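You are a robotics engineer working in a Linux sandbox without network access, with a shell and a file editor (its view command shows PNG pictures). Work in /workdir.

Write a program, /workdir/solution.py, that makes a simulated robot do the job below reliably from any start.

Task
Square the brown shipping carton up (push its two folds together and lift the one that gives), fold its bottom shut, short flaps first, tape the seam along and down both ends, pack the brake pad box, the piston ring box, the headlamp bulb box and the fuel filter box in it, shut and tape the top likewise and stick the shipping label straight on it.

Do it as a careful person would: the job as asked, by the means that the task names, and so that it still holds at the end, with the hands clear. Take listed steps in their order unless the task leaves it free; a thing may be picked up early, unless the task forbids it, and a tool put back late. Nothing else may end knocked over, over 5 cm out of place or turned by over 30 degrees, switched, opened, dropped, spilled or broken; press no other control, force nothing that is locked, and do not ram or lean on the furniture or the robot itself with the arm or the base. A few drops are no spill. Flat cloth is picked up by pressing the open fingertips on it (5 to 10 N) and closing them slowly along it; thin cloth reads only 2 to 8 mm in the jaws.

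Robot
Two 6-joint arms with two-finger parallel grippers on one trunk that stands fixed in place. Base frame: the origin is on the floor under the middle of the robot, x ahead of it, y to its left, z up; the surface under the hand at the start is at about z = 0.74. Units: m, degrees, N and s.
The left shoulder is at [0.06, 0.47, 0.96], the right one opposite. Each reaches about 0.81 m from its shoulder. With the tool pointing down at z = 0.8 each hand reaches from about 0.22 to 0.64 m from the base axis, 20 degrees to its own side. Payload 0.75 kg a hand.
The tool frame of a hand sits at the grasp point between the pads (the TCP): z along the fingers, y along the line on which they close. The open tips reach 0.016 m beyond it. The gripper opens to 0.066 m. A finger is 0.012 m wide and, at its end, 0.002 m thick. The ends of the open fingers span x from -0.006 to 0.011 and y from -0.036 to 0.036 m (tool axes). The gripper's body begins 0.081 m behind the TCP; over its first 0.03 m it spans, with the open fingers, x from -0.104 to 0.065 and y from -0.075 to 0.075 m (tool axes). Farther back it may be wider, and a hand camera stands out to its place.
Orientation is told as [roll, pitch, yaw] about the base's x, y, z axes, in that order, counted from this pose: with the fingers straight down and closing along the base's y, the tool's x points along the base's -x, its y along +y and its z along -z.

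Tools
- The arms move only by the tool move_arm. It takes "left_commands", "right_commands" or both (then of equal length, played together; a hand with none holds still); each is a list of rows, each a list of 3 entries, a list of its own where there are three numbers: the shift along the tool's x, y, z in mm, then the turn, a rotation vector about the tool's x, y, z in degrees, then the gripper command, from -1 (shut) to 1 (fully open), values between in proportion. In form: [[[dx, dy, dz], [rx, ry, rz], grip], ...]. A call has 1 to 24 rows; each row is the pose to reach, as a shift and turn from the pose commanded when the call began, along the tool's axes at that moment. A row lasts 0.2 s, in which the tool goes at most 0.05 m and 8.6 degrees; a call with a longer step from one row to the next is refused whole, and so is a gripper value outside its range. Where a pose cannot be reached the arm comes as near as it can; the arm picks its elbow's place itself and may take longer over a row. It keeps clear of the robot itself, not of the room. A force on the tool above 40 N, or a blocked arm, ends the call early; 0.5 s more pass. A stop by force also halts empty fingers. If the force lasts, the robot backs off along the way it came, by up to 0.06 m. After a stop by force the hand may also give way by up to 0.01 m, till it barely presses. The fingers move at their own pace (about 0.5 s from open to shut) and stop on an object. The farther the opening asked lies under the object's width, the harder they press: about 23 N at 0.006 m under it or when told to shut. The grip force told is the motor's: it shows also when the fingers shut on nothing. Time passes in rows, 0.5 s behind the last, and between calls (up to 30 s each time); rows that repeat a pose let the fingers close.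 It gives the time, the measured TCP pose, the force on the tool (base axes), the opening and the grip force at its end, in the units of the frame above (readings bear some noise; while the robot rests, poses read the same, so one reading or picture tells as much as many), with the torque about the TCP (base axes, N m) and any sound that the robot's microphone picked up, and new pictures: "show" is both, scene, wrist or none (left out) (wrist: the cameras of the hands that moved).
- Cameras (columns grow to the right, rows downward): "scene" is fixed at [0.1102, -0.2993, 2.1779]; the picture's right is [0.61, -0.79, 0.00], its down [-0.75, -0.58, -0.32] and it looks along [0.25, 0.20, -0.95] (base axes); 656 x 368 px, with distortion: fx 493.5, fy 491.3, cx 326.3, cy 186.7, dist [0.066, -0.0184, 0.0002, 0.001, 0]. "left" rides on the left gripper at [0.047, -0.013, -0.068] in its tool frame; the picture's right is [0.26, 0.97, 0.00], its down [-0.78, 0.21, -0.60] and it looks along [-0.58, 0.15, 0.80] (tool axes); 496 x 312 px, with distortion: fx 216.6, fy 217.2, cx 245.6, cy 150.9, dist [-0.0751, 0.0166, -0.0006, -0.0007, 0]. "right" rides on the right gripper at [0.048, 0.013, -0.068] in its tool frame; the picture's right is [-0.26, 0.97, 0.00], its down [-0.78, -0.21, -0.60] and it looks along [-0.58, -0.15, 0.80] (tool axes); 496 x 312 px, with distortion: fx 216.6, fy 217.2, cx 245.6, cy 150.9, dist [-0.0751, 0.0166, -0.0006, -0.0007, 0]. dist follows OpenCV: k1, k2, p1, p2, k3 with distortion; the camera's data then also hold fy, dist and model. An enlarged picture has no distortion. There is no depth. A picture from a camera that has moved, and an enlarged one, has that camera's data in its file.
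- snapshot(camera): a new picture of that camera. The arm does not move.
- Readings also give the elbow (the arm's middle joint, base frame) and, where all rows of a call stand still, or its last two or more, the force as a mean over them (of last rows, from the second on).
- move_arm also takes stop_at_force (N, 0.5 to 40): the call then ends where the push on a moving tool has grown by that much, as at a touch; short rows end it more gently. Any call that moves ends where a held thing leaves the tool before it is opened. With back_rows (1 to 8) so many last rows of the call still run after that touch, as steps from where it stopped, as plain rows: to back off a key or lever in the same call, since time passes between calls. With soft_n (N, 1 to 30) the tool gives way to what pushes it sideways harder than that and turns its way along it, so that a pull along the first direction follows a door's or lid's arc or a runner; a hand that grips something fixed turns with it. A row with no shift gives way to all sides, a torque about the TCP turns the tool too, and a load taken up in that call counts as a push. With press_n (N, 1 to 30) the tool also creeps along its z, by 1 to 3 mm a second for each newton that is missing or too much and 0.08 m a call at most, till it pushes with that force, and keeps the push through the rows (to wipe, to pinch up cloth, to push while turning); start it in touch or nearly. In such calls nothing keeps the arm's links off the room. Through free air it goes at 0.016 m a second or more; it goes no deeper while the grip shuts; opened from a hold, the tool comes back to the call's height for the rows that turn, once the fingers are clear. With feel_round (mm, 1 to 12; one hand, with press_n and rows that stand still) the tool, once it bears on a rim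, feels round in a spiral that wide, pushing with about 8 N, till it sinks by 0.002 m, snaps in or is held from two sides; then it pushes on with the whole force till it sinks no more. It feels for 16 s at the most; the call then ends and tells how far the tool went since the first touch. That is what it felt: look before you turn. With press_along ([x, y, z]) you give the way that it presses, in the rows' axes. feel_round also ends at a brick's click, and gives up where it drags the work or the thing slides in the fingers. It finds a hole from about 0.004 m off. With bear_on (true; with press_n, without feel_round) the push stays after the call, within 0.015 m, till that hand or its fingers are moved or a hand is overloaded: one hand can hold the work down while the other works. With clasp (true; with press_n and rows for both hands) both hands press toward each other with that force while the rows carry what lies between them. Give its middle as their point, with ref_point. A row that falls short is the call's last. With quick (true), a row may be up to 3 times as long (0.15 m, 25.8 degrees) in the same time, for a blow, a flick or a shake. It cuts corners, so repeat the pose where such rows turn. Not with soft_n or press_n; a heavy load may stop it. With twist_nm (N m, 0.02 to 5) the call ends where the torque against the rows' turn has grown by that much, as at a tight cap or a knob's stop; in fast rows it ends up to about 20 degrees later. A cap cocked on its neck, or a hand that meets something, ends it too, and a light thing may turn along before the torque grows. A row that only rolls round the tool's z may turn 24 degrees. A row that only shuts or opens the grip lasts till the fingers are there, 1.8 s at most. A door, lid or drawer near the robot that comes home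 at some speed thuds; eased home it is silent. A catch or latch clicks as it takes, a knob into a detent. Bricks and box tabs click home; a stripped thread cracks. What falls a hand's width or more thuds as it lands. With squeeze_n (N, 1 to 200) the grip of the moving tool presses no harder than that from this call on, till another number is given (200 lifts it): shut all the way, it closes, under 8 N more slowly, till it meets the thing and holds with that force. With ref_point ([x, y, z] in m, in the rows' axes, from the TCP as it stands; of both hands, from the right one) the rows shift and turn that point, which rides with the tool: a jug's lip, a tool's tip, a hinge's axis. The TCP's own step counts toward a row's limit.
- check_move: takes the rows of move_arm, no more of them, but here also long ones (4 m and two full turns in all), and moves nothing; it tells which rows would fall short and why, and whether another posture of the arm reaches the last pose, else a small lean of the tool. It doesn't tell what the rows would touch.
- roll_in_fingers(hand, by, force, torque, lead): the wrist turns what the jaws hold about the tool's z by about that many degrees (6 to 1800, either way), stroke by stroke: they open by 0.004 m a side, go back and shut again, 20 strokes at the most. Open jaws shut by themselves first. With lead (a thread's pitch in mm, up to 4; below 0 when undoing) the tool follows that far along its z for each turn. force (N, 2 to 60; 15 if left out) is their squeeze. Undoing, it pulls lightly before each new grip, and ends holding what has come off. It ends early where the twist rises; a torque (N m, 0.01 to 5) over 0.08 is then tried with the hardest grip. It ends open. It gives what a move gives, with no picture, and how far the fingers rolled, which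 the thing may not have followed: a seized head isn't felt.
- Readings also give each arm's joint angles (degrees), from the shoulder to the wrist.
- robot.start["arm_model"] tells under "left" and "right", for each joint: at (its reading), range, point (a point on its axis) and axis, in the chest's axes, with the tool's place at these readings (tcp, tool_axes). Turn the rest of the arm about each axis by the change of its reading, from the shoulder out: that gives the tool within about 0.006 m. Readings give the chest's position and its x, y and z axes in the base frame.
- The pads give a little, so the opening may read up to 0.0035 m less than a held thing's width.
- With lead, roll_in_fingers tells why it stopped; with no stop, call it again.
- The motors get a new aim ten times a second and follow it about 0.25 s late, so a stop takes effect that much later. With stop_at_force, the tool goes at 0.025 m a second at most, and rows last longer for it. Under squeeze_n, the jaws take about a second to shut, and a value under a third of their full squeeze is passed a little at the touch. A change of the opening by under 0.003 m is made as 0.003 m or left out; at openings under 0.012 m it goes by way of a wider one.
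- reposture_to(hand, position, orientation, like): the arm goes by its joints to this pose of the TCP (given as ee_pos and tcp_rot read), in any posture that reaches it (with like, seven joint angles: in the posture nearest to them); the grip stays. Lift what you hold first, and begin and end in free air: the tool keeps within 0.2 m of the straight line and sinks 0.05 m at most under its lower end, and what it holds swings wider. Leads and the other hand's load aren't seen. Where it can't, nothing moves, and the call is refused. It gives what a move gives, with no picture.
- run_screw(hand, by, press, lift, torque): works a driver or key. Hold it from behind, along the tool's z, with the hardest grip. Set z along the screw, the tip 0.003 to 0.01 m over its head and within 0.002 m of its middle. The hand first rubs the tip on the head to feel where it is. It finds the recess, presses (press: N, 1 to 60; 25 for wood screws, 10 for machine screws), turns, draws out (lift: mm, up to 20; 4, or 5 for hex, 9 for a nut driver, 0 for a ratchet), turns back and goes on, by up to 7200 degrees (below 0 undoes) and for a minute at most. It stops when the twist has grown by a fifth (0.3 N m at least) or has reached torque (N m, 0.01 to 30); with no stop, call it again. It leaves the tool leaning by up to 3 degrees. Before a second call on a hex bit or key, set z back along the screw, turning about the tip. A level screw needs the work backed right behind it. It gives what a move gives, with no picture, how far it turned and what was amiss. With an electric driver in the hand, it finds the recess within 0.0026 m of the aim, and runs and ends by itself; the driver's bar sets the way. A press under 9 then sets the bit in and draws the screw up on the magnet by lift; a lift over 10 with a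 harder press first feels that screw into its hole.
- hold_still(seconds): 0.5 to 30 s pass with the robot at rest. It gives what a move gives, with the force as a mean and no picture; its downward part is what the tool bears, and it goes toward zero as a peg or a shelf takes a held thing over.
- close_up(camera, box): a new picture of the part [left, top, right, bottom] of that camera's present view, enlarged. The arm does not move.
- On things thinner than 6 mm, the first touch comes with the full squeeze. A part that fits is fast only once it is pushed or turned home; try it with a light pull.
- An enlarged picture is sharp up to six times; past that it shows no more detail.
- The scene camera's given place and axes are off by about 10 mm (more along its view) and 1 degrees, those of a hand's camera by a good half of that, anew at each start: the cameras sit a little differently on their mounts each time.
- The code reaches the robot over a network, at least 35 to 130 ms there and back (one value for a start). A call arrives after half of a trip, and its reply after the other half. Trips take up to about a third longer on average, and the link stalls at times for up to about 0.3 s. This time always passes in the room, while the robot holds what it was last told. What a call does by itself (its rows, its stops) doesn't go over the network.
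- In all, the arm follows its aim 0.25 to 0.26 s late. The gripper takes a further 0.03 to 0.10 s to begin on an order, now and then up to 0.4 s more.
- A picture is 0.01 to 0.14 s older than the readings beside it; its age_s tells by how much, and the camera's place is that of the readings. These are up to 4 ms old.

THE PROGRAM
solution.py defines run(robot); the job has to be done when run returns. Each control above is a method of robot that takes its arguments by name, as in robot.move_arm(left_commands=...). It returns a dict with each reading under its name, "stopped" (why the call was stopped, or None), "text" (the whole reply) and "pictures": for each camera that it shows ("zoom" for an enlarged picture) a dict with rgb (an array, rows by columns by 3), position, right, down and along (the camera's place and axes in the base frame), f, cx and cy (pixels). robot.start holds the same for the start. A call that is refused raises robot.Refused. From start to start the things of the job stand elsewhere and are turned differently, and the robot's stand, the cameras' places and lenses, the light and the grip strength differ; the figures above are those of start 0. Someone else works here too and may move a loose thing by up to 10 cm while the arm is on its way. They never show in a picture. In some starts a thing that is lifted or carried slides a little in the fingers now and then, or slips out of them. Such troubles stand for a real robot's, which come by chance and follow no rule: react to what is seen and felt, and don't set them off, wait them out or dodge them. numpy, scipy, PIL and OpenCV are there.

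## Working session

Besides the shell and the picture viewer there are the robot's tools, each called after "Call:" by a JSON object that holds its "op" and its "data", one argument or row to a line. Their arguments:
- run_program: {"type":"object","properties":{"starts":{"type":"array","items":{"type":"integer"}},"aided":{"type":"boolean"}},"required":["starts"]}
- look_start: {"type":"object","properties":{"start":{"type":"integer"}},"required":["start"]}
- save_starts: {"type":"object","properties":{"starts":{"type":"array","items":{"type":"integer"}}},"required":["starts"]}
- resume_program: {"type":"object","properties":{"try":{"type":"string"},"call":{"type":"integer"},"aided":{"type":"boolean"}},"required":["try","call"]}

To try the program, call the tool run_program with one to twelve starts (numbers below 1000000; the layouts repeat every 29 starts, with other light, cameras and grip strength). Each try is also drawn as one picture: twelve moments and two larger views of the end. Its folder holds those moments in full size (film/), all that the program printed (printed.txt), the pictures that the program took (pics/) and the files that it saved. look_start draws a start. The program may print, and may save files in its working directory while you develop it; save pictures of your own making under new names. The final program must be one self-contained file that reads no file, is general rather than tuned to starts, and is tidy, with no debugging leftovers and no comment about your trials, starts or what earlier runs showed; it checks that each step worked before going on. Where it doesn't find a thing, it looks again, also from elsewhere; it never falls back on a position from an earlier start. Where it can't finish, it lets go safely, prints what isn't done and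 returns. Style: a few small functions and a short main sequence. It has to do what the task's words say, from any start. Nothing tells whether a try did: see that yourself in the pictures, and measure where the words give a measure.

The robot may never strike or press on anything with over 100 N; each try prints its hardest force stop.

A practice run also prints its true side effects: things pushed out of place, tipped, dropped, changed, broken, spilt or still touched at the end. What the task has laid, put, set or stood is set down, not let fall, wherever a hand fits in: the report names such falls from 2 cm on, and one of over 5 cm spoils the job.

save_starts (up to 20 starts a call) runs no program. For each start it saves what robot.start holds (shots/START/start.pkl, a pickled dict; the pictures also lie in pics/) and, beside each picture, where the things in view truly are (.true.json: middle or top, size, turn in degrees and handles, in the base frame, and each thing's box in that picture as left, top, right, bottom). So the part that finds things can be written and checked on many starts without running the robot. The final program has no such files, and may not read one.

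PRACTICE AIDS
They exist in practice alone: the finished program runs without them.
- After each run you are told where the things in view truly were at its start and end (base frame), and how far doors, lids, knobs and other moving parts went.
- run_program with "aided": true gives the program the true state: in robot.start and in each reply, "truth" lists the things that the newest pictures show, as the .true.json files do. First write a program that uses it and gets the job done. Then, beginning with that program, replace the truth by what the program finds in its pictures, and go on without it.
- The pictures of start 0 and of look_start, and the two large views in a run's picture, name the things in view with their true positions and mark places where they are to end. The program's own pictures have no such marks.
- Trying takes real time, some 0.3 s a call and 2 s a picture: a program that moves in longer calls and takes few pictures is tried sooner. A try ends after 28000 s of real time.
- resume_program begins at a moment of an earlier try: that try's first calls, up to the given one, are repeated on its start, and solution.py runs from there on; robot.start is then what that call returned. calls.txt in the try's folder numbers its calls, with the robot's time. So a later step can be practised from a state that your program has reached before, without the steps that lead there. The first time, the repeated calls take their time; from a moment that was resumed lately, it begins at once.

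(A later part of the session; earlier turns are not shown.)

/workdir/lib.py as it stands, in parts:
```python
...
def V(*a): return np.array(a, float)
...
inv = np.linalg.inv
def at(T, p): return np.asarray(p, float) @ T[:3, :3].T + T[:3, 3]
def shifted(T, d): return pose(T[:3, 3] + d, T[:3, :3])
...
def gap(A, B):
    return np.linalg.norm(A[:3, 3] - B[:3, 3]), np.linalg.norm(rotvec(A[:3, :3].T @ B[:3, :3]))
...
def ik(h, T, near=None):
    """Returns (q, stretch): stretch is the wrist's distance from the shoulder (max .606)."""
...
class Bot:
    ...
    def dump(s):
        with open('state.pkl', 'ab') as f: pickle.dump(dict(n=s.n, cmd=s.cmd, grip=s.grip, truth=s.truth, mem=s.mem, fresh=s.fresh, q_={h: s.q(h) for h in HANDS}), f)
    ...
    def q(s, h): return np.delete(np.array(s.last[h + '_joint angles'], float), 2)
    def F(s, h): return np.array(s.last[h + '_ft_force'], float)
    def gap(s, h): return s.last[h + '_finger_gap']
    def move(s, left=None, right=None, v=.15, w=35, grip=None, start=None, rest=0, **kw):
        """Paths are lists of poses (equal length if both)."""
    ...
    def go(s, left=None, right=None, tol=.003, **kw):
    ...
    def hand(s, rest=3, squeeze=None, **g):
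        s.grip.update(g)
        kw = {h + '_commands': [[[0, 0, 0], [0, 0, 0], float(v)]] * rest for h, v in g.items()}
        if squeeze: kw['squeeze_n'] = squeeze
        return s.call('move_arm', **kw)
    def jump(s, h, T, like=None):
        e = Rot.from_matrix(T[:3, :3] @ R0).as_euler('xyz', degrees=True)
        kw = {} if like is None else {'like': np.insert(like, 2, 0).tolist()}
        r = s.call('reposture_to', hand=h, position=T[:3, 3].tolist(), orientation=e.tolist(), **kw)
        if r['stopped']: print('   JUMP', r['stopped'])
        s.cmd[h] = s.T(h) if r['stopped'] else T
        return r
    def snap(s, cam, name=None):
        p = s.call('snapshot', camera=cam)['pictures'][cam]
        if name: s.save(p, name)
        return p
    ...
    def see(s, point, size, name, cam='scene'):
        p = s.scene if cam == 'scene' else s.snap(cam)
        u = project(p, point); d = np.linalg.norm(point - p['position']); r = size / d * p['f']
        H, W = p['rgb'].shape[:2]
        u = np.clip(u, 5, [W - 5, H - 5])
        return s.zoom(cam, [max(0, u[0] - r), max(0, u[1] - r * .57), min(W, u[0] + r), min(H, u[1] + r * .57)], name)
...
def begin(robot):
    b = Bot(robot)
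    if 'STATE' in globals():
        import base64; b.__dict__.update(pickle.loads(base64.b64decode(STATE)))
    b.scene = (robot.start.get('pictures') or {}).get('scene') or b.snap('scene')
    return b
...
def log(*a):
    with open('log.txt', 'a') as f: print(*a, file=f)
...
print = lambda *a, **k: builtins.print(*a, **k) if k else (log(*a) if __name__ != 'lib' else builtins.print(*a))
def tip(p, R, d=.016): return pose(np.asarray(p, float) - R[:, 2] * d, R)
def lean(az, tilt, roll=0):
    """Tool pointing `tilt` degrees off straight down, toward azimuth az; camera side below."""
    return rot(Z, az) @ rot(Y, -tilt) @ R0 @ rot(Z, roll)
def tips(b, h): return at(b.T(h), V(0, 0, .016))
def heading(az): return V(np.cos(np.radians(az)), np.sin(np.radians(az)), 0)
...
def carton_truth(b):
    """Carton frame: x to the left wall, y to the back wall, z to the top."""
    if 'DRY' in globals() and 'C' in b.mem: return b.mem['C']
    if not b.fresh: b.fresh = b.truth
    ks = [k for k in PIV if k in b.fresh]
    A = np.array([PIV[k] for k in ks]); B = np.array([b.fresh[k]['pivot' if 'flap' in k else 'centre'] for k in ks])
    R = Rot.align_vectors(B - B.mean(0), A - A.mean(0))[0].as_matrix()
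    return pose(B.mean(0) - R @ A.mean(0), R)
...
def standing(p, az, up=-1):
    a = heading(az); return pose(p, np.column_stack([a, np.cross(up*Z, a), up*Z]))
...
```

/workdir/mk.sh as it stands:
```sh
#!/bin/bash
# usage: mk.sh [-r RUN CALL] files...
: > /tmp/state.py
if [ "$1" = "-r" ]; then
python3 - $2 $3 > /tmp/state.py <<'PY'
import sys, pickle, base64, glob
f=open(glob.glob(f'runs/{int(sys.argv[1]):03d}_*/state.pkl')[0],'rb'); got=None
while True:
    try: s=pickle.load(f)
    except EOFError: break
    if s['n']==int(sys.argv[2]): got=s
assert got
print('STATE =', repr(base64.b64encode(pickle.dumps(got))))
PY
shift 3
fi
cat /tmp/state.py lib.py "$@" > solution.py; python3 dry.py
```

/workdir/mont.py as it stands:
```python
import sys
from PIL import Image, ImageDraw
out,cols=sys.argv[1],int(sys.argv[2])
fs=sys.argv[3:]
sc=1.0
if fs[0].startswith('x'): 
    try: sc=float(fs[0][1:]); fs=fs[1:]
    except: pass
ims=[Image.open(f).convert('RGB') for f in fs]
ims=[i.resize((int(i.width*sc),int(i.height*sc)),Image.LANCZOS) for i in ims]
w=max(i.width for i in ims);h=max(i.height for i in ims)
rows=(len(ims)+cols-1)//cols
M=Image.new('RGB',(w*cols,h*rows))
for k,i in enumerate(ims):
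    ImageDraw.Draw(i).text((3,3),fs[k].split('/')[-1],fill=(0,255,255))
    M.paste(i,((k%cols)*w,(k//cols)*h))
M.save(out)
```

View /workdir/start0/pics/000_scene.png

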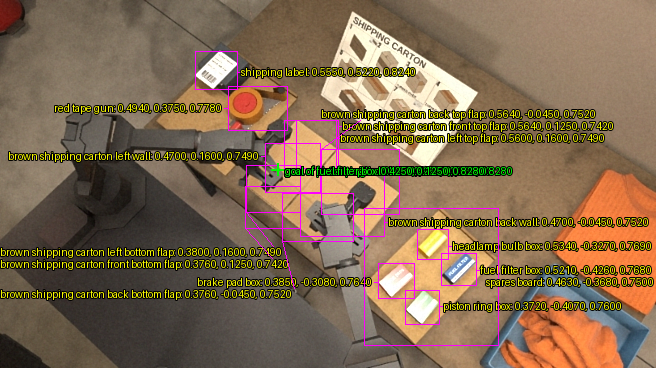

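```bash
cd /workdir; cat > e15.py <<'E'
def run(robot):
    b = begin(robot); L=V(.498,.522,.824); R=lean(0,68,90)
    def lr(t):
        log(b.n,t,tips(b,'left'),b.F('left'),b.gap('left'),{k:v for k,v in b.fresh.get('shipping label',{}).items() if k!='name'})
    b.move(left=[shifted(b.cmd['left'],Z*.1),tip(V(.42,.45,.95),lean(0,30,45)),tip(V(.44,.522,.86),R)],grip=dict(left=.3))
    b.go(left=tip(L-X*.02+Z*.004,R),v=.06); b.snap('left','a'); lr('before')
    b.go(left=tip(L+X*.016-Z*.004,R),v=.05); b.snap('left','b'); lr('in')
    b.hand(left=-1,rest=4); b.snap('left','c'); lr('shut')
    for k in range(3):
        b.move(left=shifted(b.cmd['left'],V(-.01,0,.02)),v=.04,show='wrist'); lr('up')
    b.snap('left','d'); b.see(L,.12,'e')
    b.move(left=shifted(b.cmd['left'],V(-.04,0,.08)),v=.06,show='wrist'); lr('up')
    b.snap('left','f')
    b.dump()
E
./mk.sh -r 40 272 e15.py
```

```text
   PLAN 273 left  jump25:[  2. -14. 142. -28.  10. -31.]>[   0.  -12.  146. -104.    4.   39.] jump26:[   0.  -12.  146. -104.    4.   39.]>[  -2.   -9.  149. -169.   12.   98.] limit27:[  -5.   -5.  152. -181.   23. 
   PLAN 275 left  limit0:[ -16.   14.  155. -198.   58.   93.] limit1:[ -16.   17.  154. -197.   59.   93.] limit2:[ -15.   19.  152. -196.   59.   93.] limit3:[ -14.   21.  150. -195.   60.   92.] limit4:[ -14.   23.
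   PLAN 277 left  limit0:[ -13.   25.  147. -194.   60.   92.] limit1:[ -13.   26.  145. -194.   59.   92.] limit2:[ -12.   27.  143. -194.   58.   93.] limit3:[ -12.   28.  141. -193.   57.   93.] limit4:[ -12.   29.
   PLAN 281 left  limit0:[ -12.   29.  139. -193.   56.   93.] limit1:[ -12.   27.  140. -193.   56.   93.] limit2:[ -12.   25.  141. -194.   55.   93.] limit3:[ -12.   23.  142. -194.   54.   94.]
   PLAN 282 left  limit0:[ -12.   23.  142. -194.   54.   94.] limit1:[ -12.   22.  143. -194.   53.   94.] limit2:[ -12.   20.  144. -195.   52.   94.] limit3:[ -13.   18.  145. -195.   51.   95.]
   PLAN 283 left  limit0:[ -13.   18.  145. -195.   51.   95.] limit1:[ -13.   16.  145. -195.   50.   95.] limit2:[ -13.   14.  146. -196.   49.   96.] limit3:[ -13.   12.  147. -197.   48.   96.]
   PLAN 286 left  limit0:[ -13.   12.  147. -197.   48.   96.] limit1:[ -13.    9.  148. -197.   46.   97.] limit2:[ -14.    6.  149. -199.   44.   98.] limit3:[ -14.    3.  149. -200.   41.  100.] limit4:[ -14.   -0.
 dry done
```

Call:
{"op": "resume_program", "data": {
  "try": "040_start0",
  "call": 272,
  "aided": true
}}

```text
start 0: the program ran to its end; ended at 504 s after 20 calls; force stops 0; side effects: none; picture: runs/041_start0/film.png
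truly, at the start (base frame, m): brake pad box middle [0.385, -0.308, 0.764], turned -11.0 degrees; brown shipping carton inside top [0.425, 0.125, 0.828], turned -90.0 degrees; piston ring box middle [0.372, -0.407, 0.76], turned -4.0 degrees; headlamp bulb box middle [0.534, -0.327, 0.769], turned -6.0 degrees; fuel filter box middle [0.521, -0.426, 0.768], turned -9.0 degrees; shipping label middle [0.555, 0.522, 0.824], turned -90.0 degrees; brown shipping carton left bottom flap middle [0.38, 0.16, 0.749], turned to 0.0 degrees (shut 90.0, open 0.0); brown shipping carton front bottom flap middle [0.376, 0.125, 0.742], turned to 0.0 degrees (shut 90.0, open 0.0); brown shipping carton left wall middle [0.47, 0.16, 0.749], turned to 2.0 degrees (shut 90.0, open 0.0); brown shipping carton back bottom flap middle [0.376, -0.045, 0.752], turned to 0.0 degrees (shut 90.0, open 0.0); brown shipping carton back wall middle [0.47, -0.045, 0.752], turned to 178.0 degrees (shut 90.0, open 0.0); brown shipping carton left top flap middle [0.56, 0.16, 0.749], turned to 0.0 degrees (shut 90.0, open 0.0); brown shipping carton front top flap middle [0.564, 0.125, 0.742], turned to 0.0 degrees (shut 90.0, open 0.0); brown shipping carton back top flap middle [0.564, -0.045, 0.752], turned to 0.0 degrees (shut 90.0, open 0.0); spares board middle [0.463, -0.368, 0.75], turned -97.0 degrees; red tape gun middle [0.494, 0.375, 0.778], turned 0.0 degrees
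truly, at the end (base frame, m): brown shipping carton middle [0.35, 0.147, 0.876], turned -138.0 degrees; brake pad box middle [0.385, -0.308, 0.764], turned -11.0 degrees; brown shipping carton inside top [0.408, 0.082, 0.921], turned -138.0 degrees; piston ring box middle [0.372, -0.407, 0.76], turned -4.0 degrees; headlamp bulb box middle [0.534, -0.327, 0.769], turned -6.0 degrees; fuel filter box middle [0.521, -0.426, 0.768], turned -9.0 degrees; shipping label middle [0.555, 0.522, 0.824], turned -90.0 degrees; brown shipping carton right bottom flap middle [0.35, 0.033, 0.923], turned to 90.0 degrees (shut 90.0, open 0.0); brown shipping carton right wall middle [0.319, 0.003, 0.876], turned to 92.1 degrees (shut 90.0, open 0.0); brown shipping carton back bottom flap middle [0.442, 0.054, 0.927], turned to 90.2 degrees (shut 90.0, open 0.0); brown shipping carton back wall middle [0.47, 0.022, 0.876], turned to 87.9 degrees (shut 90.0, open 0.0); tape board middle [0.495, 0.44, 0.75], turned -90.0 degrees; label feeder middle [0.581, 0.522, 0.786], turned -90.0 degrees; red tape gun middle [0.505, 0.368, 0.778], turned -4.0 degrees; brown shipping carton front bottom flap middle [0.379, 0.115, 0.927], turned to 90.3 degrees (shut 90.0, open 0.0); brown shipping carton right top flap middle [0.319, 0.003, 0.787], turned to 0.1 degrees (shut 90.0, open 0.0)
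truly, parts that move: brown shipping carton left bottom flap turns from 90 (shut) to 0 (open) degrees: 0 at the start, 0 to 90 on the way, 90 at the end; brown shipping carton front bottom flap turns from 90 (shut) to 0 (open) degrees: 0 at the start, 0 to 90.3 on the way, 90.3 at the end; brown shipping carton left wall turns from 90 (shut) to 0 (open) degrees: 2 at the start, 2 to 92.1 on the way, 92.1 at the end; brown shipping carton back bottom flap turns from 90 (shut) to 0 (open) degrees: 0 at the start, 0 to 90.2 on the way, 90.2 at the end; brown shipping carton back wall turns from 90 (shut) to 0 (open) degrees: 178 at the start, 87.9 to 178 on the way, 87.9 at the end; brown shipping carton left top flap turns from 90 (shut) to 0 (open) degrees: 0 at the start, 0 to 0 on the way, 0 at the end; brown shipping carton front top flap turns from 90 (shut) to 0 (open) degrees: 0 at the start, 0 to 0 on the way, 0 at the end; brown shipping carton back top flap turns from 90 (shut) to 0 (open) degrees: 0 at the start, 0 to 0 on the way, 0 at the end
```

```bash
cd /workdir/runs/041*; cat log.txt; python3 ../../mont.py /workdir/v/m.png 3 a.png b.png c.png d.png e.png f.png
```

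```text
   PLAN 274 left  jump25:[  2. -14. 142. -28.  10. -31.]>[   0.  -12.  146. -104.    4.   39.] jump26:[   0.  -12.  146. -104.    4.   39.]>[  -2.   -9.  149. -169.   12.   98.] limit27:[  -5.   -5.  152. -181.   23. 
   PLAN 278 left  limit2:[ -33.   71.  106.  -51.  -92. -120.] limit3:[ -35.   76.   97.  -56.  -93. -122.] limit4:[ -36.   82.   87.  -61.  -93. -123.] limit5:[ -37.   87.   76.  -66.  -94. -123.]
279 before [0.437 0.48  0.909] [ 0.7 -2.1  0.5] 0.0429 {'centre': [0.555, 0.522, 0.824], 'size': [0.076, 0.114, 0.0], 'yaw': -90.0, 'tilt': 0, 'foot_top_z': [0.823, 0.825]}
   PLAN 280 left  limit0:[ -37.   87.   76.  -66.  -94. -123.] limit1:[ -37.   85.   82.  -63.  -93. -123.] limit2:[ -36.   82.   87.  -61.  -93. -122.] limit3:[ -35.   79.   92.  -58.  -92. -121.] limit4:[ -34.   76.
   PLAN 282 left  limit1:[ -25.   70.   97.  -40.  -81. -109.] limit2:[ -26.   77.   86.  -44.  -82. -110.] limit3:[ -27.   84.   74.  -49.  -82. -110.] limit4:[ -28.   92.   58.  -54.  -81. -108.] limit5:[ -29.  105.
283 in [0.437 0.48  0.907] [-1.3 -0.6  0.7] 0.0429 {'centre': [0.555, 0.522, 0.824], 'size': [0.076, 0.114, 0.0], 'yaw': -90.0, 'tilt': 0, 'foot_top_z': [0.823, 0.825]}
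285 shut [0.437 0.48  0.907] [-0.5 -0.8  0.7] 0.0 {'centre': [0.555, 0.522, 0.824], 'size': [0.076, 0.114, 0.0], 'yaw': -90.0, 'tilt': 0, 'foot_top_z': [0.823, 0.825]}
   PLAN 286 left  limit0:[ -29.  105.   32.  -59.  -78. -101.] limit1:[ -29.  102.   38.  -59.  -80. -104.] limit2:[ -30.   99.   43.  -59.  -81. -105.] limit3:[ -30.   97.   47.  -59.  -82. -107.]
286 up [0.437 0.483 0.907] [-0.1 -1.6  0.2] 0.0 {'centre': [0.555, 0.522, 0.824], 'size': [0.076, 0.114, 0.0], 'yaw': -90.0, 'tilt': 0, 'foot_top_z': [0.823, 0.825]}
   PLAN 287 left  limit0:[ -30.   97.   47.  -59.  -82. -107.] limit1:[ -30.   95.   51.  -59.  -83. -108.] limit2:[ -30.   93.   54.  -59.  -84. -109.] limit3:[ -31.   91.   57.  -59.  -84. -110.]
287 up [0.437 0.485 0.907] [-0.6 -0.6  0.9] 0.0 {'centre': [0.555, 0.522, 0.824], 'size': [0.076, 0.114, 0.0], 'yaw': -90.0, 'tilt': 0, 'foot_top_z': [0.823, 0.825]}
   PLAN 288 left  limit0:[ -31.   91.   57.  -59.  -84. -110.] limit1:[ -31.   89.   60.  -59.  -85. -111.] limit2:[ -31.   87.   63.  -59.  -86. -112.] limit3:[ -31.   86.   65.  -59.  -86. -112.]
288 up [0.437 0.488 0.907] [-0.7 -1.4 -0.2] 0.0 {'centre': [0.555, 0.522, 0.824], 'size': [0.076, 0.114, 0.0], 'yaw': -90.0, 'tilt': 0, 'foot_top_z': [0.823, 0.825]}
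   PLAN 291 left  limit0:[ -31.   86.   65.  -59.  -86. -112.] limit1:[ -31.   83.   69.  -59.  -87. -113.] limit2:[ -32.   81.   72.  -60.  -88. -114.] limit3:[ -32.   78.   76.  -60.  -88. -115.] limit4:[ -33.   76.
291 up [0.437 0.488 0.907] [ 0.  -0.9 -0.5] 0.0 {'centre': [0.555, 0.522, 0.824], 'size': [0.076, 0.114, 0.0], 'yaw': -90.0, 'tilt': 0, 'foot_top_z': [0.823, 0.825]}
```

View /workdir/v/m.png

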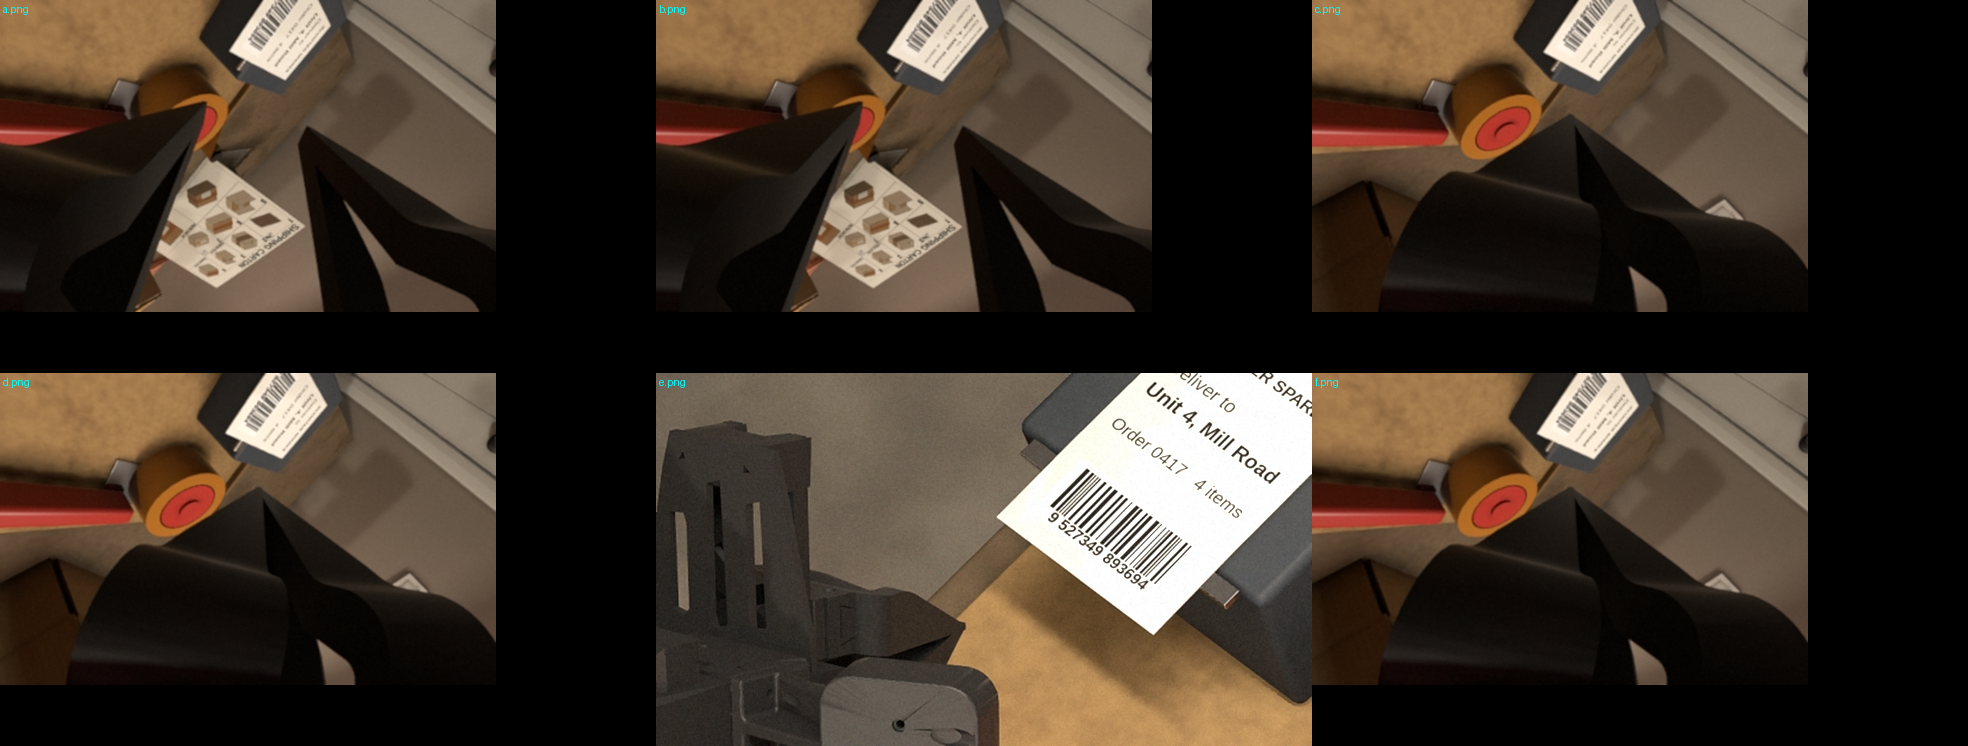

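```bash
cd /workdir; python3 - <<'E'
s=open('e15.py').read()
s=s.replace("b.move(left=[shifted(b.cmd['left'],Z*.1),tip(V(.42,.45,.95),lean(0,30,45)),tip(V(.44,.522,.86),R)],grip=dict(left=.3))",
"b.move(left=shifted(b.cmd['left'],Z*.12),grip=dict(left=.3)); T=tip(V(.46,.522,.92),R); b.jump('left',T,like=ik('left',T,V(0,0,0,0,-50,-90))[0]); log(b.q('left'))")
open('e15.py','w').write(s)
E
./mk.sh -r 40 272 e15.py
```

```text
 dry done
```

Call:
{"op": "resume_program", "data": {
  "try": "040_start0",
  "call": 272,
  "aided": true
}}

```text
start 0: the program ran to its end; ended at 505 s after 18 calls; force stops 0; side effects: parcel label is still touched; picture: runs/042_start0/film.png
truly, at the start (base frame, m): brake pad box middle [0.385, -0.308, 0.764], turned -11.0 degrees; brown shipping carton inside top [0.425, 0.125, 0.828], turned -90.0 degrees; piston ring box middle [0.372, -0.407, 0.76], turned -4.0 degrees; headlamp bulb box middle [0.534, -0.327, 0.769], turned -6.0 degrees; fuel filter box middle [0.521, -0.426, 0.768], turned -9.0 degrees; shipping label middle [0.555, 0.522, 0.824], turned -90.0 degrees; brown shipping carton left bottom flap middle [0.38, 0.16, 0.749], turned to 0.0 degrees (shut 90.0, open 0.0); brown shipping carton front bottom flap middle [0.376, 0.125, 0.742], turned to 0.0 degrees (shut 90.0, open 0.0); brown shipping carton left wall middle [0.47, 0.16, 0.749], turned to 2.0 degrees (shut 90.0, open 0.0); brown shipping carton back bottom flap middle [0.376, -0.045, 0.752], turned to 0.0 degrees (shut 90.0, open 0.0); brown shipping carton back wall middle [0.47, -0.045, 0.752], turned to 178.0 degrees (shut 90.0, open 0.0); brown shipping carton left top flap middle [0.56, 0.16, 0.749], turned to 0.0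 degrees (shut 90.0, open 0.0); brown shipping carton front top flap middle [0.564, 0.125, 0.742], turned to 0.0 degrees (shut 90.0, open 0.0); brown shipping carton back top flap middle [0.564, -0.045, 0.752], turned to 0.0 degrees (shut 90.0, open 0.0); spares board middle [0.463, -0.368, 0.75], turned -97.0 degrees; red tape gun middle [0.494, 0.375, 0.778], turned 0.0 degrees
truly, at the end (base frame, m): brown shipping carton middle [0.35, 0.147, 0.876], turned -138.0 degrees; brake pad box middle [0.385, -0.308, 0.764], turned -11.0 degrees; brown shipping carton inside top [0.408, 0.082, 0.921], turned -138.0 degrees; piston ring box middle [0.372, -0.407, 0.76], turned -4.0 degrees; headlamp bulb box middle [0.534, -0.327, 0.769], turned -6.0 degrees; fuel filter box middle [0.521, -0.426, 0.768], turned -9.0 degrees; shipping label middle [0.48, 0.521, 0.936], turned -93.0 degrees; brown shipping carton right bottom flap middle [0.35, 0.033, 0.923], turned to 90.0 degrees (shut 90.0, open 0.0); brown shipping carton right wall middle [0.319, 0.003, 0.876], turned to 92.1 degrees (shut 90.0, open 0.0); brown shipping carton back bottom flap middle [0.442, 0.054, 0.927], turned to 90.2 degrees (shut 90.0, open 0.0); brown shipping carton back wall middle [0.47, 0.022, 0.876], turned to 87.9 degrees (shut 90.0, open 0.0); brown shipping carton front bottom flap middle [0.379, 0.115, 0.927], turned to 90.3 degrees (shut 90.0, open 0.0); brown shipping carton right top flap middle [0.319, 0.003, 0.787], turned to 0.1 degrees (shut 90.0, open 0.0); label feeder middle [0.581, 0.522, 0.786], turned -90.0 degrees; tape board middle [0.495, 0.44, 0.75], turned -90.0 degrees; brown shipping carton left bottom flap middle [0.47, 0.136, 0.923], turned to 90.0 degrees (shut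 90.0, open 0.0)
truly, parts that move: brown shipping carton left bottom flap turns from 90 (shut) to 0 (open) degrees: 0 at the start, 0 to 90 on the way, 90 at the end; brown shipping carton front bottom flap turns from 90 (shut) to 0 (open) degrees: 0 at the start, 0 to 90.3 on the way, 90.3 at the end; brown shipping carton left wall turns from 90 (shut) to 0 (open) degrees: 2 at the start, 2 to 2 on the way, 2 at the end; brown shipping carton back bottom flap turns from 90 (shut) to 0 (open) degrees: 0 at the start, 0 to 90.2 on the way, 90.2 at the end; brown shipping carton back wall turns from 90 (shut) to 0 (open) degrees: 178 at the start, 87.9 to 178 on the way, 87.9 at the end; brown shipping carton left top flap turns from 90 (shut) to 0 (open) degrees: 0 at the start, 0 to 0 on the way, 0 at the end; brown shipping carton front top flap turns from 90 (shut) to 0 (open) degrees: 0 at the start, 0 to 0 on the way, 0 at the end; brown shipping carton back top flap turns from 90 (shut) to 0 (open) degrees: 0 at the start, 0 to 0 on the way, 0 at the end
```

```bash
cd /workdir/runs/042*; cat log.txt; python3 ../../mont.py /workdir/v/m.png 3 x0.8 a.png b.png c.png d.png e.png f.png
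```

```text
[-14.5   0.6 150.4 -21.7 -39.  -78.6]
278 before [0.478 0.522 0.827] [-2.7 -0.4  3.4] 0.0429 {'centre': [0.555, 0.522, 0.824], 'size': [0.076, 0.114, 0.0], 'yaw': -90.0, 'tilt': 0, 'foot_top_z': [0.823, 0.825]}
281 in [0.514 0.522 0.817] [-3.5 -0.4  1.1] 0.0429 {'centre': [0.555, 0.522, 0.824], 'size': [0.076, 0.114, 0.0], 'yaw': -90.0, 'tilt': 0, 'foot_top_z': [0.823, 0.825]}
283 shut [0.517 0.523 0.825] [-11.   -0.9  12.7] 0.0019 {'centre': [0.556, 0.521, 0.827], 'size': [0.076, 0.114, 0.0], 'yaw': -92.0, 'tilt': 0, 'foot_top_z': [0.824, 0.831]}
284 up [0.508 0.522 0.834] [ 4.   0.7 -7.1] 0.0002 {'centre': [0.547, 0.52, 0.833], 'size': [0.076, 0.114, 0.0], 'yaw': -93.0, 'tilt': 4, 'foot_top_z': [0.824, 0.842]}
285 up [0.498 0.522 0.855] [ 3.4  0.1 -6.1] 0.0002 {'centre': [0.535, 0.52, 0.843], 'size': [0.076, 0.114, 0.0], 'yaw': -93.0, 'tilt': 20, 'foot_top_z': [0.824, 0.863]}
286 up [0.488 0.522 0.877] [ 4.1  1.1 -5.1] 0.0002 {'centre': [0.52, 0.521, 0.854], 'size': [0.076, 0.114, 0.0], 'yaw': -93.0, 'tilt': 35, 'foot_top_z': [0.824, 0.885]}
289 up [0.449 0.522 0.959] [ 5.9  0.5 -2.7] 0.0002 {'centre': [0.48, 0.521, 0.936], 'size': [0.076, 0.114, 0.0], 'yaw': -93.0, 'tilt': 36, 'foot_top_z': [0.905, 0.967]}
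```

View /workdir/v/m.png

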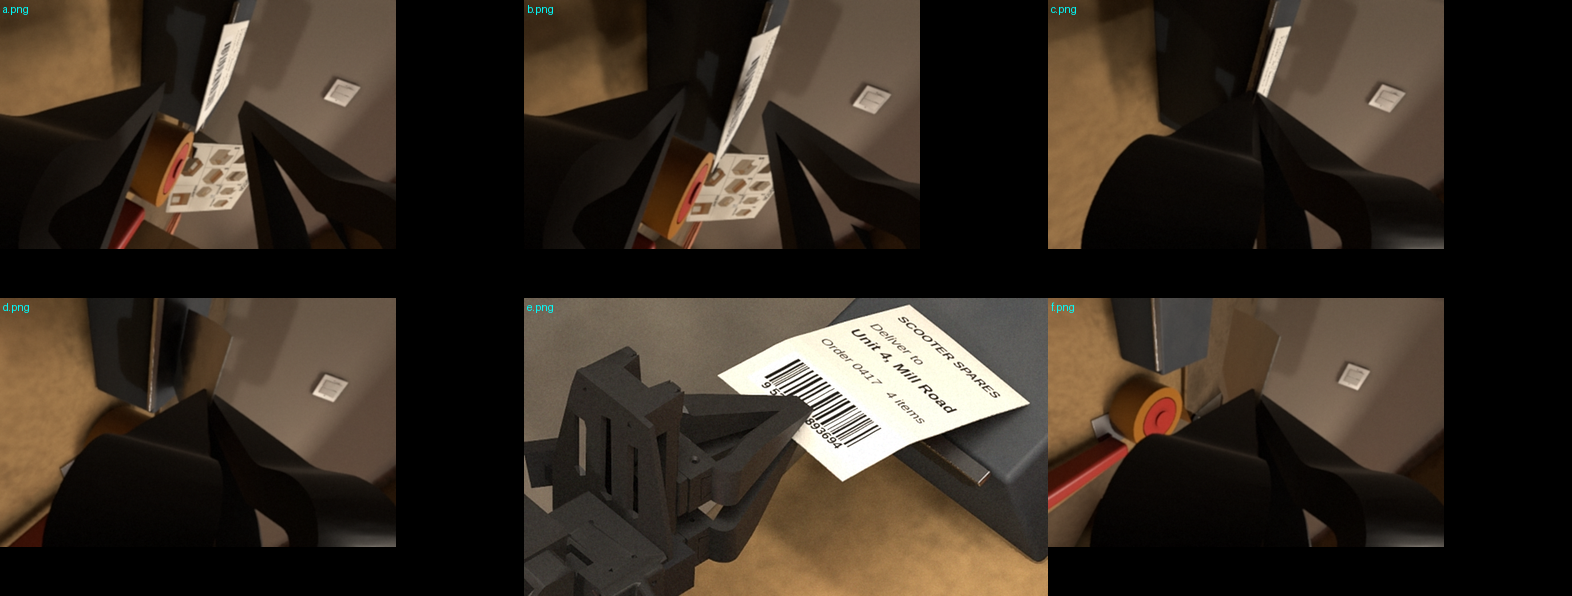

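```bash
cd /workdir; tail -2 runs/042*/calls.txt; cat > e16.py <<'E'
def run(robot):
    b = begin(robot); c=V(.408,.082,.929); az=42; a=heading(az); n=np.cross(Z,a); R=lean(az,68,90); S=standing(c,az,1)
    def lr(t):
        l=b.fresh.get('shipping label')
        log(b.n,t,at(inv(S),tips(b,'left')),b.F('left'),l and (at(inv(S),l['centre']),l['yaw'],l['tilt'],l['foot_top_z']),carton_truth(b)[:3,3])
    b.move(right=shifted(b.cmd['right'],V(0,-.12,.03)))
    b.move(left=[shifted(b.cmd['left'],Z*.1),tip(V(.45,.3,1.06),lean(20,68,90)),tip(c-a*.03+Z*.09,R)],show='scene'); lr('over')
    b.see(c,.15,'a')
    for s,z in ((-.03,.055),(-.042,.035),(-.048,.018),(-.05,.004)):
        b.go(left=tip(c+a*s+Z*z,R),v=.04); b.snap('scene'); lr(z)
    b.see(c,.15,'b')
    b.hand(left=-.7); b.snap('scene'); lr('open')
    for k in range(3):
        b.move(left=shifted(b.cmd['left'],-a*.012+Z*.002),v=.04,show='scene'); lr('back')
    b.see(c,.15,'c')
    b.move(left=shifted(b.cmd['left'],-a*.01+Z*.05),v=.04,show='scene'); lr('back')
    b.see(c,.15,'d')
    b.dump()
E
./mk.sh -r 42 290 e16.py
```

```text
289 504.6 s move_arm
290 504.7 s snapshot
   PLAN 309 left  reach3:0.603 reach4:0.604 reach5:0.606 reach6:0.608 reach7:0.610
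 dry done
```

Call:
{"op": "resume_program", "data": {
  "try": "042_start0",
  "call": 290,
  "aided": true
}}

```text
start 0: the program ran to its end; ended at 531 s after 27 calls; force stops 0; side effects: none; picture: runs/043_start0/film.png
truly, at the start (base frame, m): brake pad box middle [0.385, -0.308, 0.764], turned -11.0 degrees; brown shipping carton inside top [0.425, 0.125, 0.828], turned -90.0 degrees; piston ring box middle [0.372, -0.407, 0.76], turned -4.0 degrees; headlamp bulb box middle [0.534, -0.327, 0.769], turned -6.0 degrees; fuel filter box middle [0.521, -0.426, 0.768], turned -9.0 degrees; shipping label middle [0.555, 0.522, 0.824], turned -90.0 degrees; brown shipping carton left bottom flap middle [0.38, 0.16, 0.749], turned to 0.0 degrees (shut 90.0, open 0.0); brown shipping carton front bottom flap middle [0.376, 0.125, 0.742], turned to 0.0 degrees (shut 90.0, open 0.0); brown shipping carton left wall middle [0.47, 0.16, 0.749], turned to 2.0 degrees (shut 90.0, open 0.0); brown shipping carton back bottom flap middle [0.376, -0.045, 0.752], turned to 0.0 degrees (shut 90.0, open 0.0); brown shipping carton back wall middle [0.47, -0.045, 0.752], turned to 178.0 degrees (shut 90.0, open 0.0); brown shipping carton left top flap middle [0.56, 0.16, 0.749], turned to 0.0 degrees (shut 90.0, open 0.0); brown shipping carton front top flap middle [0.564, 0.125, 0.742], turned to 0.0 degrees (shut 90.0, open 0.0); brown shipping carton back top flap middle [0.564, -0.045, 0.752], turned to 0.0 degrees (shut 90.0, open 0.0); spares board middle [0.463, -0.368, 0.75], turned -97.0 degrees; red tape gun middle [0.494, 0.375, 0.778], turned 0.0 degrees
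truly, at the end (base frame, m): brown shipping carton middle [0.331, 0.136, 0.876], turned -134.0 degrees; brake pad box middle [0.385, -0.308, 0.764], turned -11.0 degrees; brown shipping carton inside top [0.394, 0.076, 0.921], turned -134.0 degrees; piston ring box middle [0.372, -0.407, 0.76], turned -4.0 degrees; headlamp bulb box middle [0.534, -0.327, 0.769], turned -6.0 degrees; fuel filter box middle [0.521, -0.426, 0.768], turned -9.0 degrees; shipping label middle [0.389, 0.068, 0.929], turned -46.0 degrees; brown shipping carton right bottom flap middle [0.341, 0.023, 0.923], turned to 89.9 degrees (shut 90.0, open 0.0); brown shipping carton right wall middle [0.312, -0.01, 0.876], turned to 92.1 degrees (shut 90.0, open 0.0); brown shipping carton front bottom flap middle [0.362, 0.106, 0.927], turned to 90.2 degrees (shut 90.0, open 0.0); brown shipping carton back bottom flap middle [0.43, 0.05, 0.927], turned to 90.2 degrees (shut 90.0, open 0.0); brown shipping carton back wall middle [0.461, 0.02, 0.876], turned to 87.9 degrees (shut 90.0, open 0.0); brown shipping carton left bottom flap middle [0.452, 0.134, 0.923], turned to 89.9 degrees (shut 90.0, open 0.0); brown shipping carton right top flap middle [0.313, -0.009, 0.787], turned to 1.3 degrees (shut 90.0, open 0.0); brown shipping carton front top flap middle [0.331, 0.136, 0.783], turned to -1.0 degrees (shut 90.0, open 0.0); brown shipping carton back top flap middle [0.46, 0.021, 0.783], turned to 1.2 degrees (shut 90.0, open 0.0)
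truly, parts that move: brown shipping carton left bottom flap turns from 90 (shut) to 0 (open) degrees: 0 at the start, 0 to 90 on the way, 89.9 at the end; brown shipping carton front bottom flap turns from 90 (shut) to 0 (open) degrees: 0 at the start, 0 to 90.3 on the way, 90.2 at the end; brown shipping carton left wall turns from 90 (shut) to 0 (open) degrees: 2 at the start, 2 to 92.1 on the way, 92.1 at the end; brown shipping carton back bottom flap turns from 90 (shut) to 0 (open) degrees: 0 at the start, 0 to 90.2 on the way, 90.2 at the end; brown shipping carton back wall turns from 90 (shut) to 0 (open) degrees: 178 at the start, 87.9 to 178 on the way, 87.9 at the end; brown shipping carton left top flap turns from 90 (shut) to 0 (open) degrees: 0 at the start, 0 to 0 on the way, 0 at the end; brown shipping carton front top flap turns from 90 (shut) to 0 (open) degrees: 0 at the start, -1.9 to 1.6 on the way, -1 at the end; brown shipping carton back top flap turns from 90 (shut) to 0 (open) degrees: 0 at the start, -1.4 to 1.2 on the way, 1.2 at the end
```

```bash
cd /workdir/runs/043*; cat log.txt; python3 ../../mont.py /workdir/v/m.png 2 x0.8 a.png b.png c.png d.png
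```

```text
293 over [-0.03   0.001  0.081] [-2.5 10.9 -1. ] (array([-0.001, -0.001,  0.055]), -51.0, 38, [0.951, 1.017]) [0.41  0.085 0.876]
298 0.055 [-0.03  0.    0.05] [-1.8  5.8 -2. ] (array([ 0.002, -0.002,  0.028]), -51.0, 32, [0.929, 0.985]) [0.41  0.085 0.876]
301 0.035 [-0.042 -0.     0.033] [-1.8 10.5 -0.3] (array([-0.006, -0.003,  0.019]), -51.0, 20, [0.929, 0.968]) [0.41  0.085 0.876]
305 0.018 [-0.047  0.     0.014] [ 0.5 -1.6 -0.5] (array([-0.009, -0.003,  0.01 ]), -51.0, 6, [0.929, 0.949]) [0.409 0.084 0.876]
308 0.004 [-0.049 -0.001  0.006] [-0.8  7.8 10.2] (array([-0.01 , -0.004,  0.005]), -51.0, 0, [0.929, 0.939]) [0.41  0.082 0.876]
311 open [-0.048 -0.003  0.011] [ 0.3 -1.1  2.3] (array([-0.01 , -0.005,  0.005]), -51.0, 0, [0.929, 0.94]) [0.411 0.081 0.876]
312 back [-0.059 -0.002  0.01 ] [-2.2 10.5 13.1] (array([-0.022, -0.005,  0.007]), -51.0, 3, [0.933, 0.939]) [0.404 0.076 0.882]
313 back [-0.062 -0.003  0.01 ] [-0.7 13.  12.6] (array([-0.025, -0.006,  0.008]), -51.0, 4, [0.934, 0.94]) [0.404 0.073 0.884]
314 back [-0.076 -0.002  0.012] [-2.2 12.6 12.1] (array([-0.039, -0.005,  0.014]), -51.0, 8, [0.937, 0.949]) [0.395 0.067 0.89 ]
   PLAN 316 left  reach3:0.603 reach4:0.605 reach5:0.607 reach6:0.609 reach7:0.610
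316 back [-0.098  0.002  0.046] [-1.   3.8  1.4] (array([-0.023,  0.002,  0.   ]), -46.0, 0, [0.929, 0.929]) [0.396 0.078 0.876]
```

View /workdir/v/m.png

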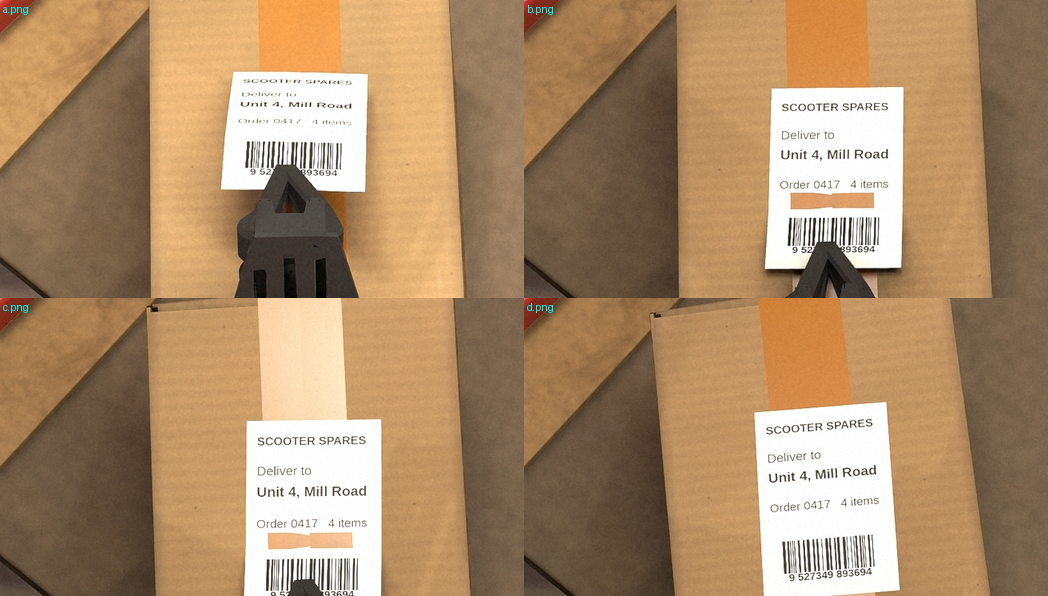

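```bash
cd /workdir
cat k2.py | head -40; python3 - <<'E'
import json,glob
for s in range(29):
    T={}
    for f in glob.glob(f'shots/{s}/pics/*.true.json'):
        d=json.load(open(f)); d=d if isinstance(d,list) else d.get('things',d)
        for t in d: T[t['name']]=t
    if s==0: print(list(T))
    g=lambda k,f='centre': T[k][f] if k in T else None
    r=lambda v: None if v is None else [round(x*100) for x in v[:2]]
    print(s,'handle',r(g('red tape gun','handles') and g('red tape gun','handles')[0]),g('red tape gun','yaw'),'board',r(g('tape board')),'spares',r(g('spares board')),g('spares board','yaw'),g('spares board','size'),'carton',r(g('brown shipping carton')),g('brown shipping carton','yaw'))
E
```

```text
from lib import *
import sys
for piv,dx in ((49,-.195),(39,-.187),(25,-.187)):
  H=pose(V(dx,.035,-.01),lean(0,piv,180))
  print('pivot',piv,' cells: az range that works (near D, far D <= .602)')
  for cy in (.12,.09,.06,.03,0,-.03):
    row=[]
    for cx in (.34,.37,.40,.43,.46):
        ok=[]
        for az in range(0,100,5):
            c=V(cx,cy,.876); a=heading(az)
            P=[gun_pose(c+a*s+Z*z,az,t)@H for s,z,t in ((-.136+.06,0,-16),(-.136+.06,.055,-14),(-.11,.055,5),(.12,.055,20),(.136-.06,.03,56),(.136-.06,0,58))]
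            if max(ik('left',T)[1] for T in P)<=.602: ok.append(az)
        row.append(f'{ok[0]:3d}-{ok[-1]:<3d}' if ok else '   -   ')
    print(f'  y={cy:5.2f}',*row)
['brake pad box', 'brown shipping carton inside', 'piston ring box', 'headlamp bulb box', 'fuel filter box', 'shipping label', 'brown shipping carton left bottom flap', 'brown shipping carton front bottom flap', 'brown shipping carton left wall', 'brown shipping carton back bottom flap', 'brown shipping carton back wall', 'brown shipping carton left top flap', 'brown shipping carton front top flap', 'brown shipping carton back top flap', 'spares board', 'red tape gun']
0 handle [40, 36] 0.0 board None spares [46, -37] -97.0 [0.21, 0.34, 0.021] carton None None
1 handle [34, 34] 1.0 board None spares [49, -39] -180.0 [0.21, 0.34, 0.021] carton None None
2 handle [33, 30] -3.0 board None spares [44, -40] 86.0 [0.21, 0.34, 0.021] carton None None
3 handle None None board None spares [51, -49] -103.0 [0.21, 0.34, 0.021] carton None None
4 handle [35, 31] 0.0 board None spares [47, -37] 100.0 [0.21, 0.34, 0.021] carton None None
5 handle [35, 29] 3.0 board None spares [42, -41] 3.0 [0.21, 0.34, 0.021] carton None None
6 handle [39, 26] -1.0 board None spares [55, -47] 12.0 [0.21, 0.34, 0.021] carton None None
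7 handle [38, 25] 1.0 board None spares [49, -42] -93.0 [0.21, 0.34, 0.021] carton None None
8 handle [43, 36] -1.0 board None spares [54, -36] 98.0 [0.21, 0.34, 0.021] carton None None
9 handle [36, 31] -3.0 board None spares [54, -42] 118.0 [0.21, 0.34, 0.021] carton None None
10 handle [34, 25] -2.0 board None spares [37, -45] 179.0 [0.21, 0.34, 0.021] carton None None
11 handle None None board None spares None None None carton None None
12 handle [34, 34] -2.0 board None spares [45, -36] 81.0 [0.21, 0.34, 0.021] carton None None
13 handle [34, 21] 0.0 board None spares [44, -50] 0.0 [0.21, 0.34, 0.021] carton None None
14 handle [36, 25] 3.0 board None spares [44, -44] -71.0 [0.21, 0.34, 0.021] carton None None
15 handle [32, 20] 3.0 board None spares [40, -55] -177.0 [0.21, 0.34, 0.021] carton None None
16 handle [37, 38] 4.0 board None spares [48, -32] 13.0 [0.21, 0.34, 0.021] carton None None
17 handle None None board None spares [49, -38] -30.0 [0.21, 0.34, 0.021] carton None None
18 handle [34, 24] -2.0 board None spares [49, -48] 62.0 [0.21, 0.34, 0.021] carton None None
19 handle [35, 26] 0.0 board None spares [57, -45] 102.0 [0.21, 0.34, 0.021] carton None None
20 handle [40, 31] 0.0 board None spares [49, -34] -90.0 [0.21, 0.34, 0.021] carton None None
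21 handle [38, 26] -2.0 board None spares [50, -50] -95.0 [0.21, 0.34, 0.021] carton None None
22 handle [36, 41] -1.0 board None spares [37, -29] 0.0 [0.21, 0.34, 0.021] carton None None
23 handle [34, 39] 0.0 board None spares [44, -27] -89.0 [0.21, 0.34, 0.021] carton None None
24 handle None None board None spares [59, -50] 88.0 [0.21, 0.34, 0.021] carton None None
25 handle [44, 24] 2.0 board None spares None None None carton None None
26 handle [35, 24] 5.0 board [44, 33] spares None None None carton None None
27 handle None None board None spares None None None carton None None
28 handle [44, 41] -5.0 board None spares None None None carton None None
```

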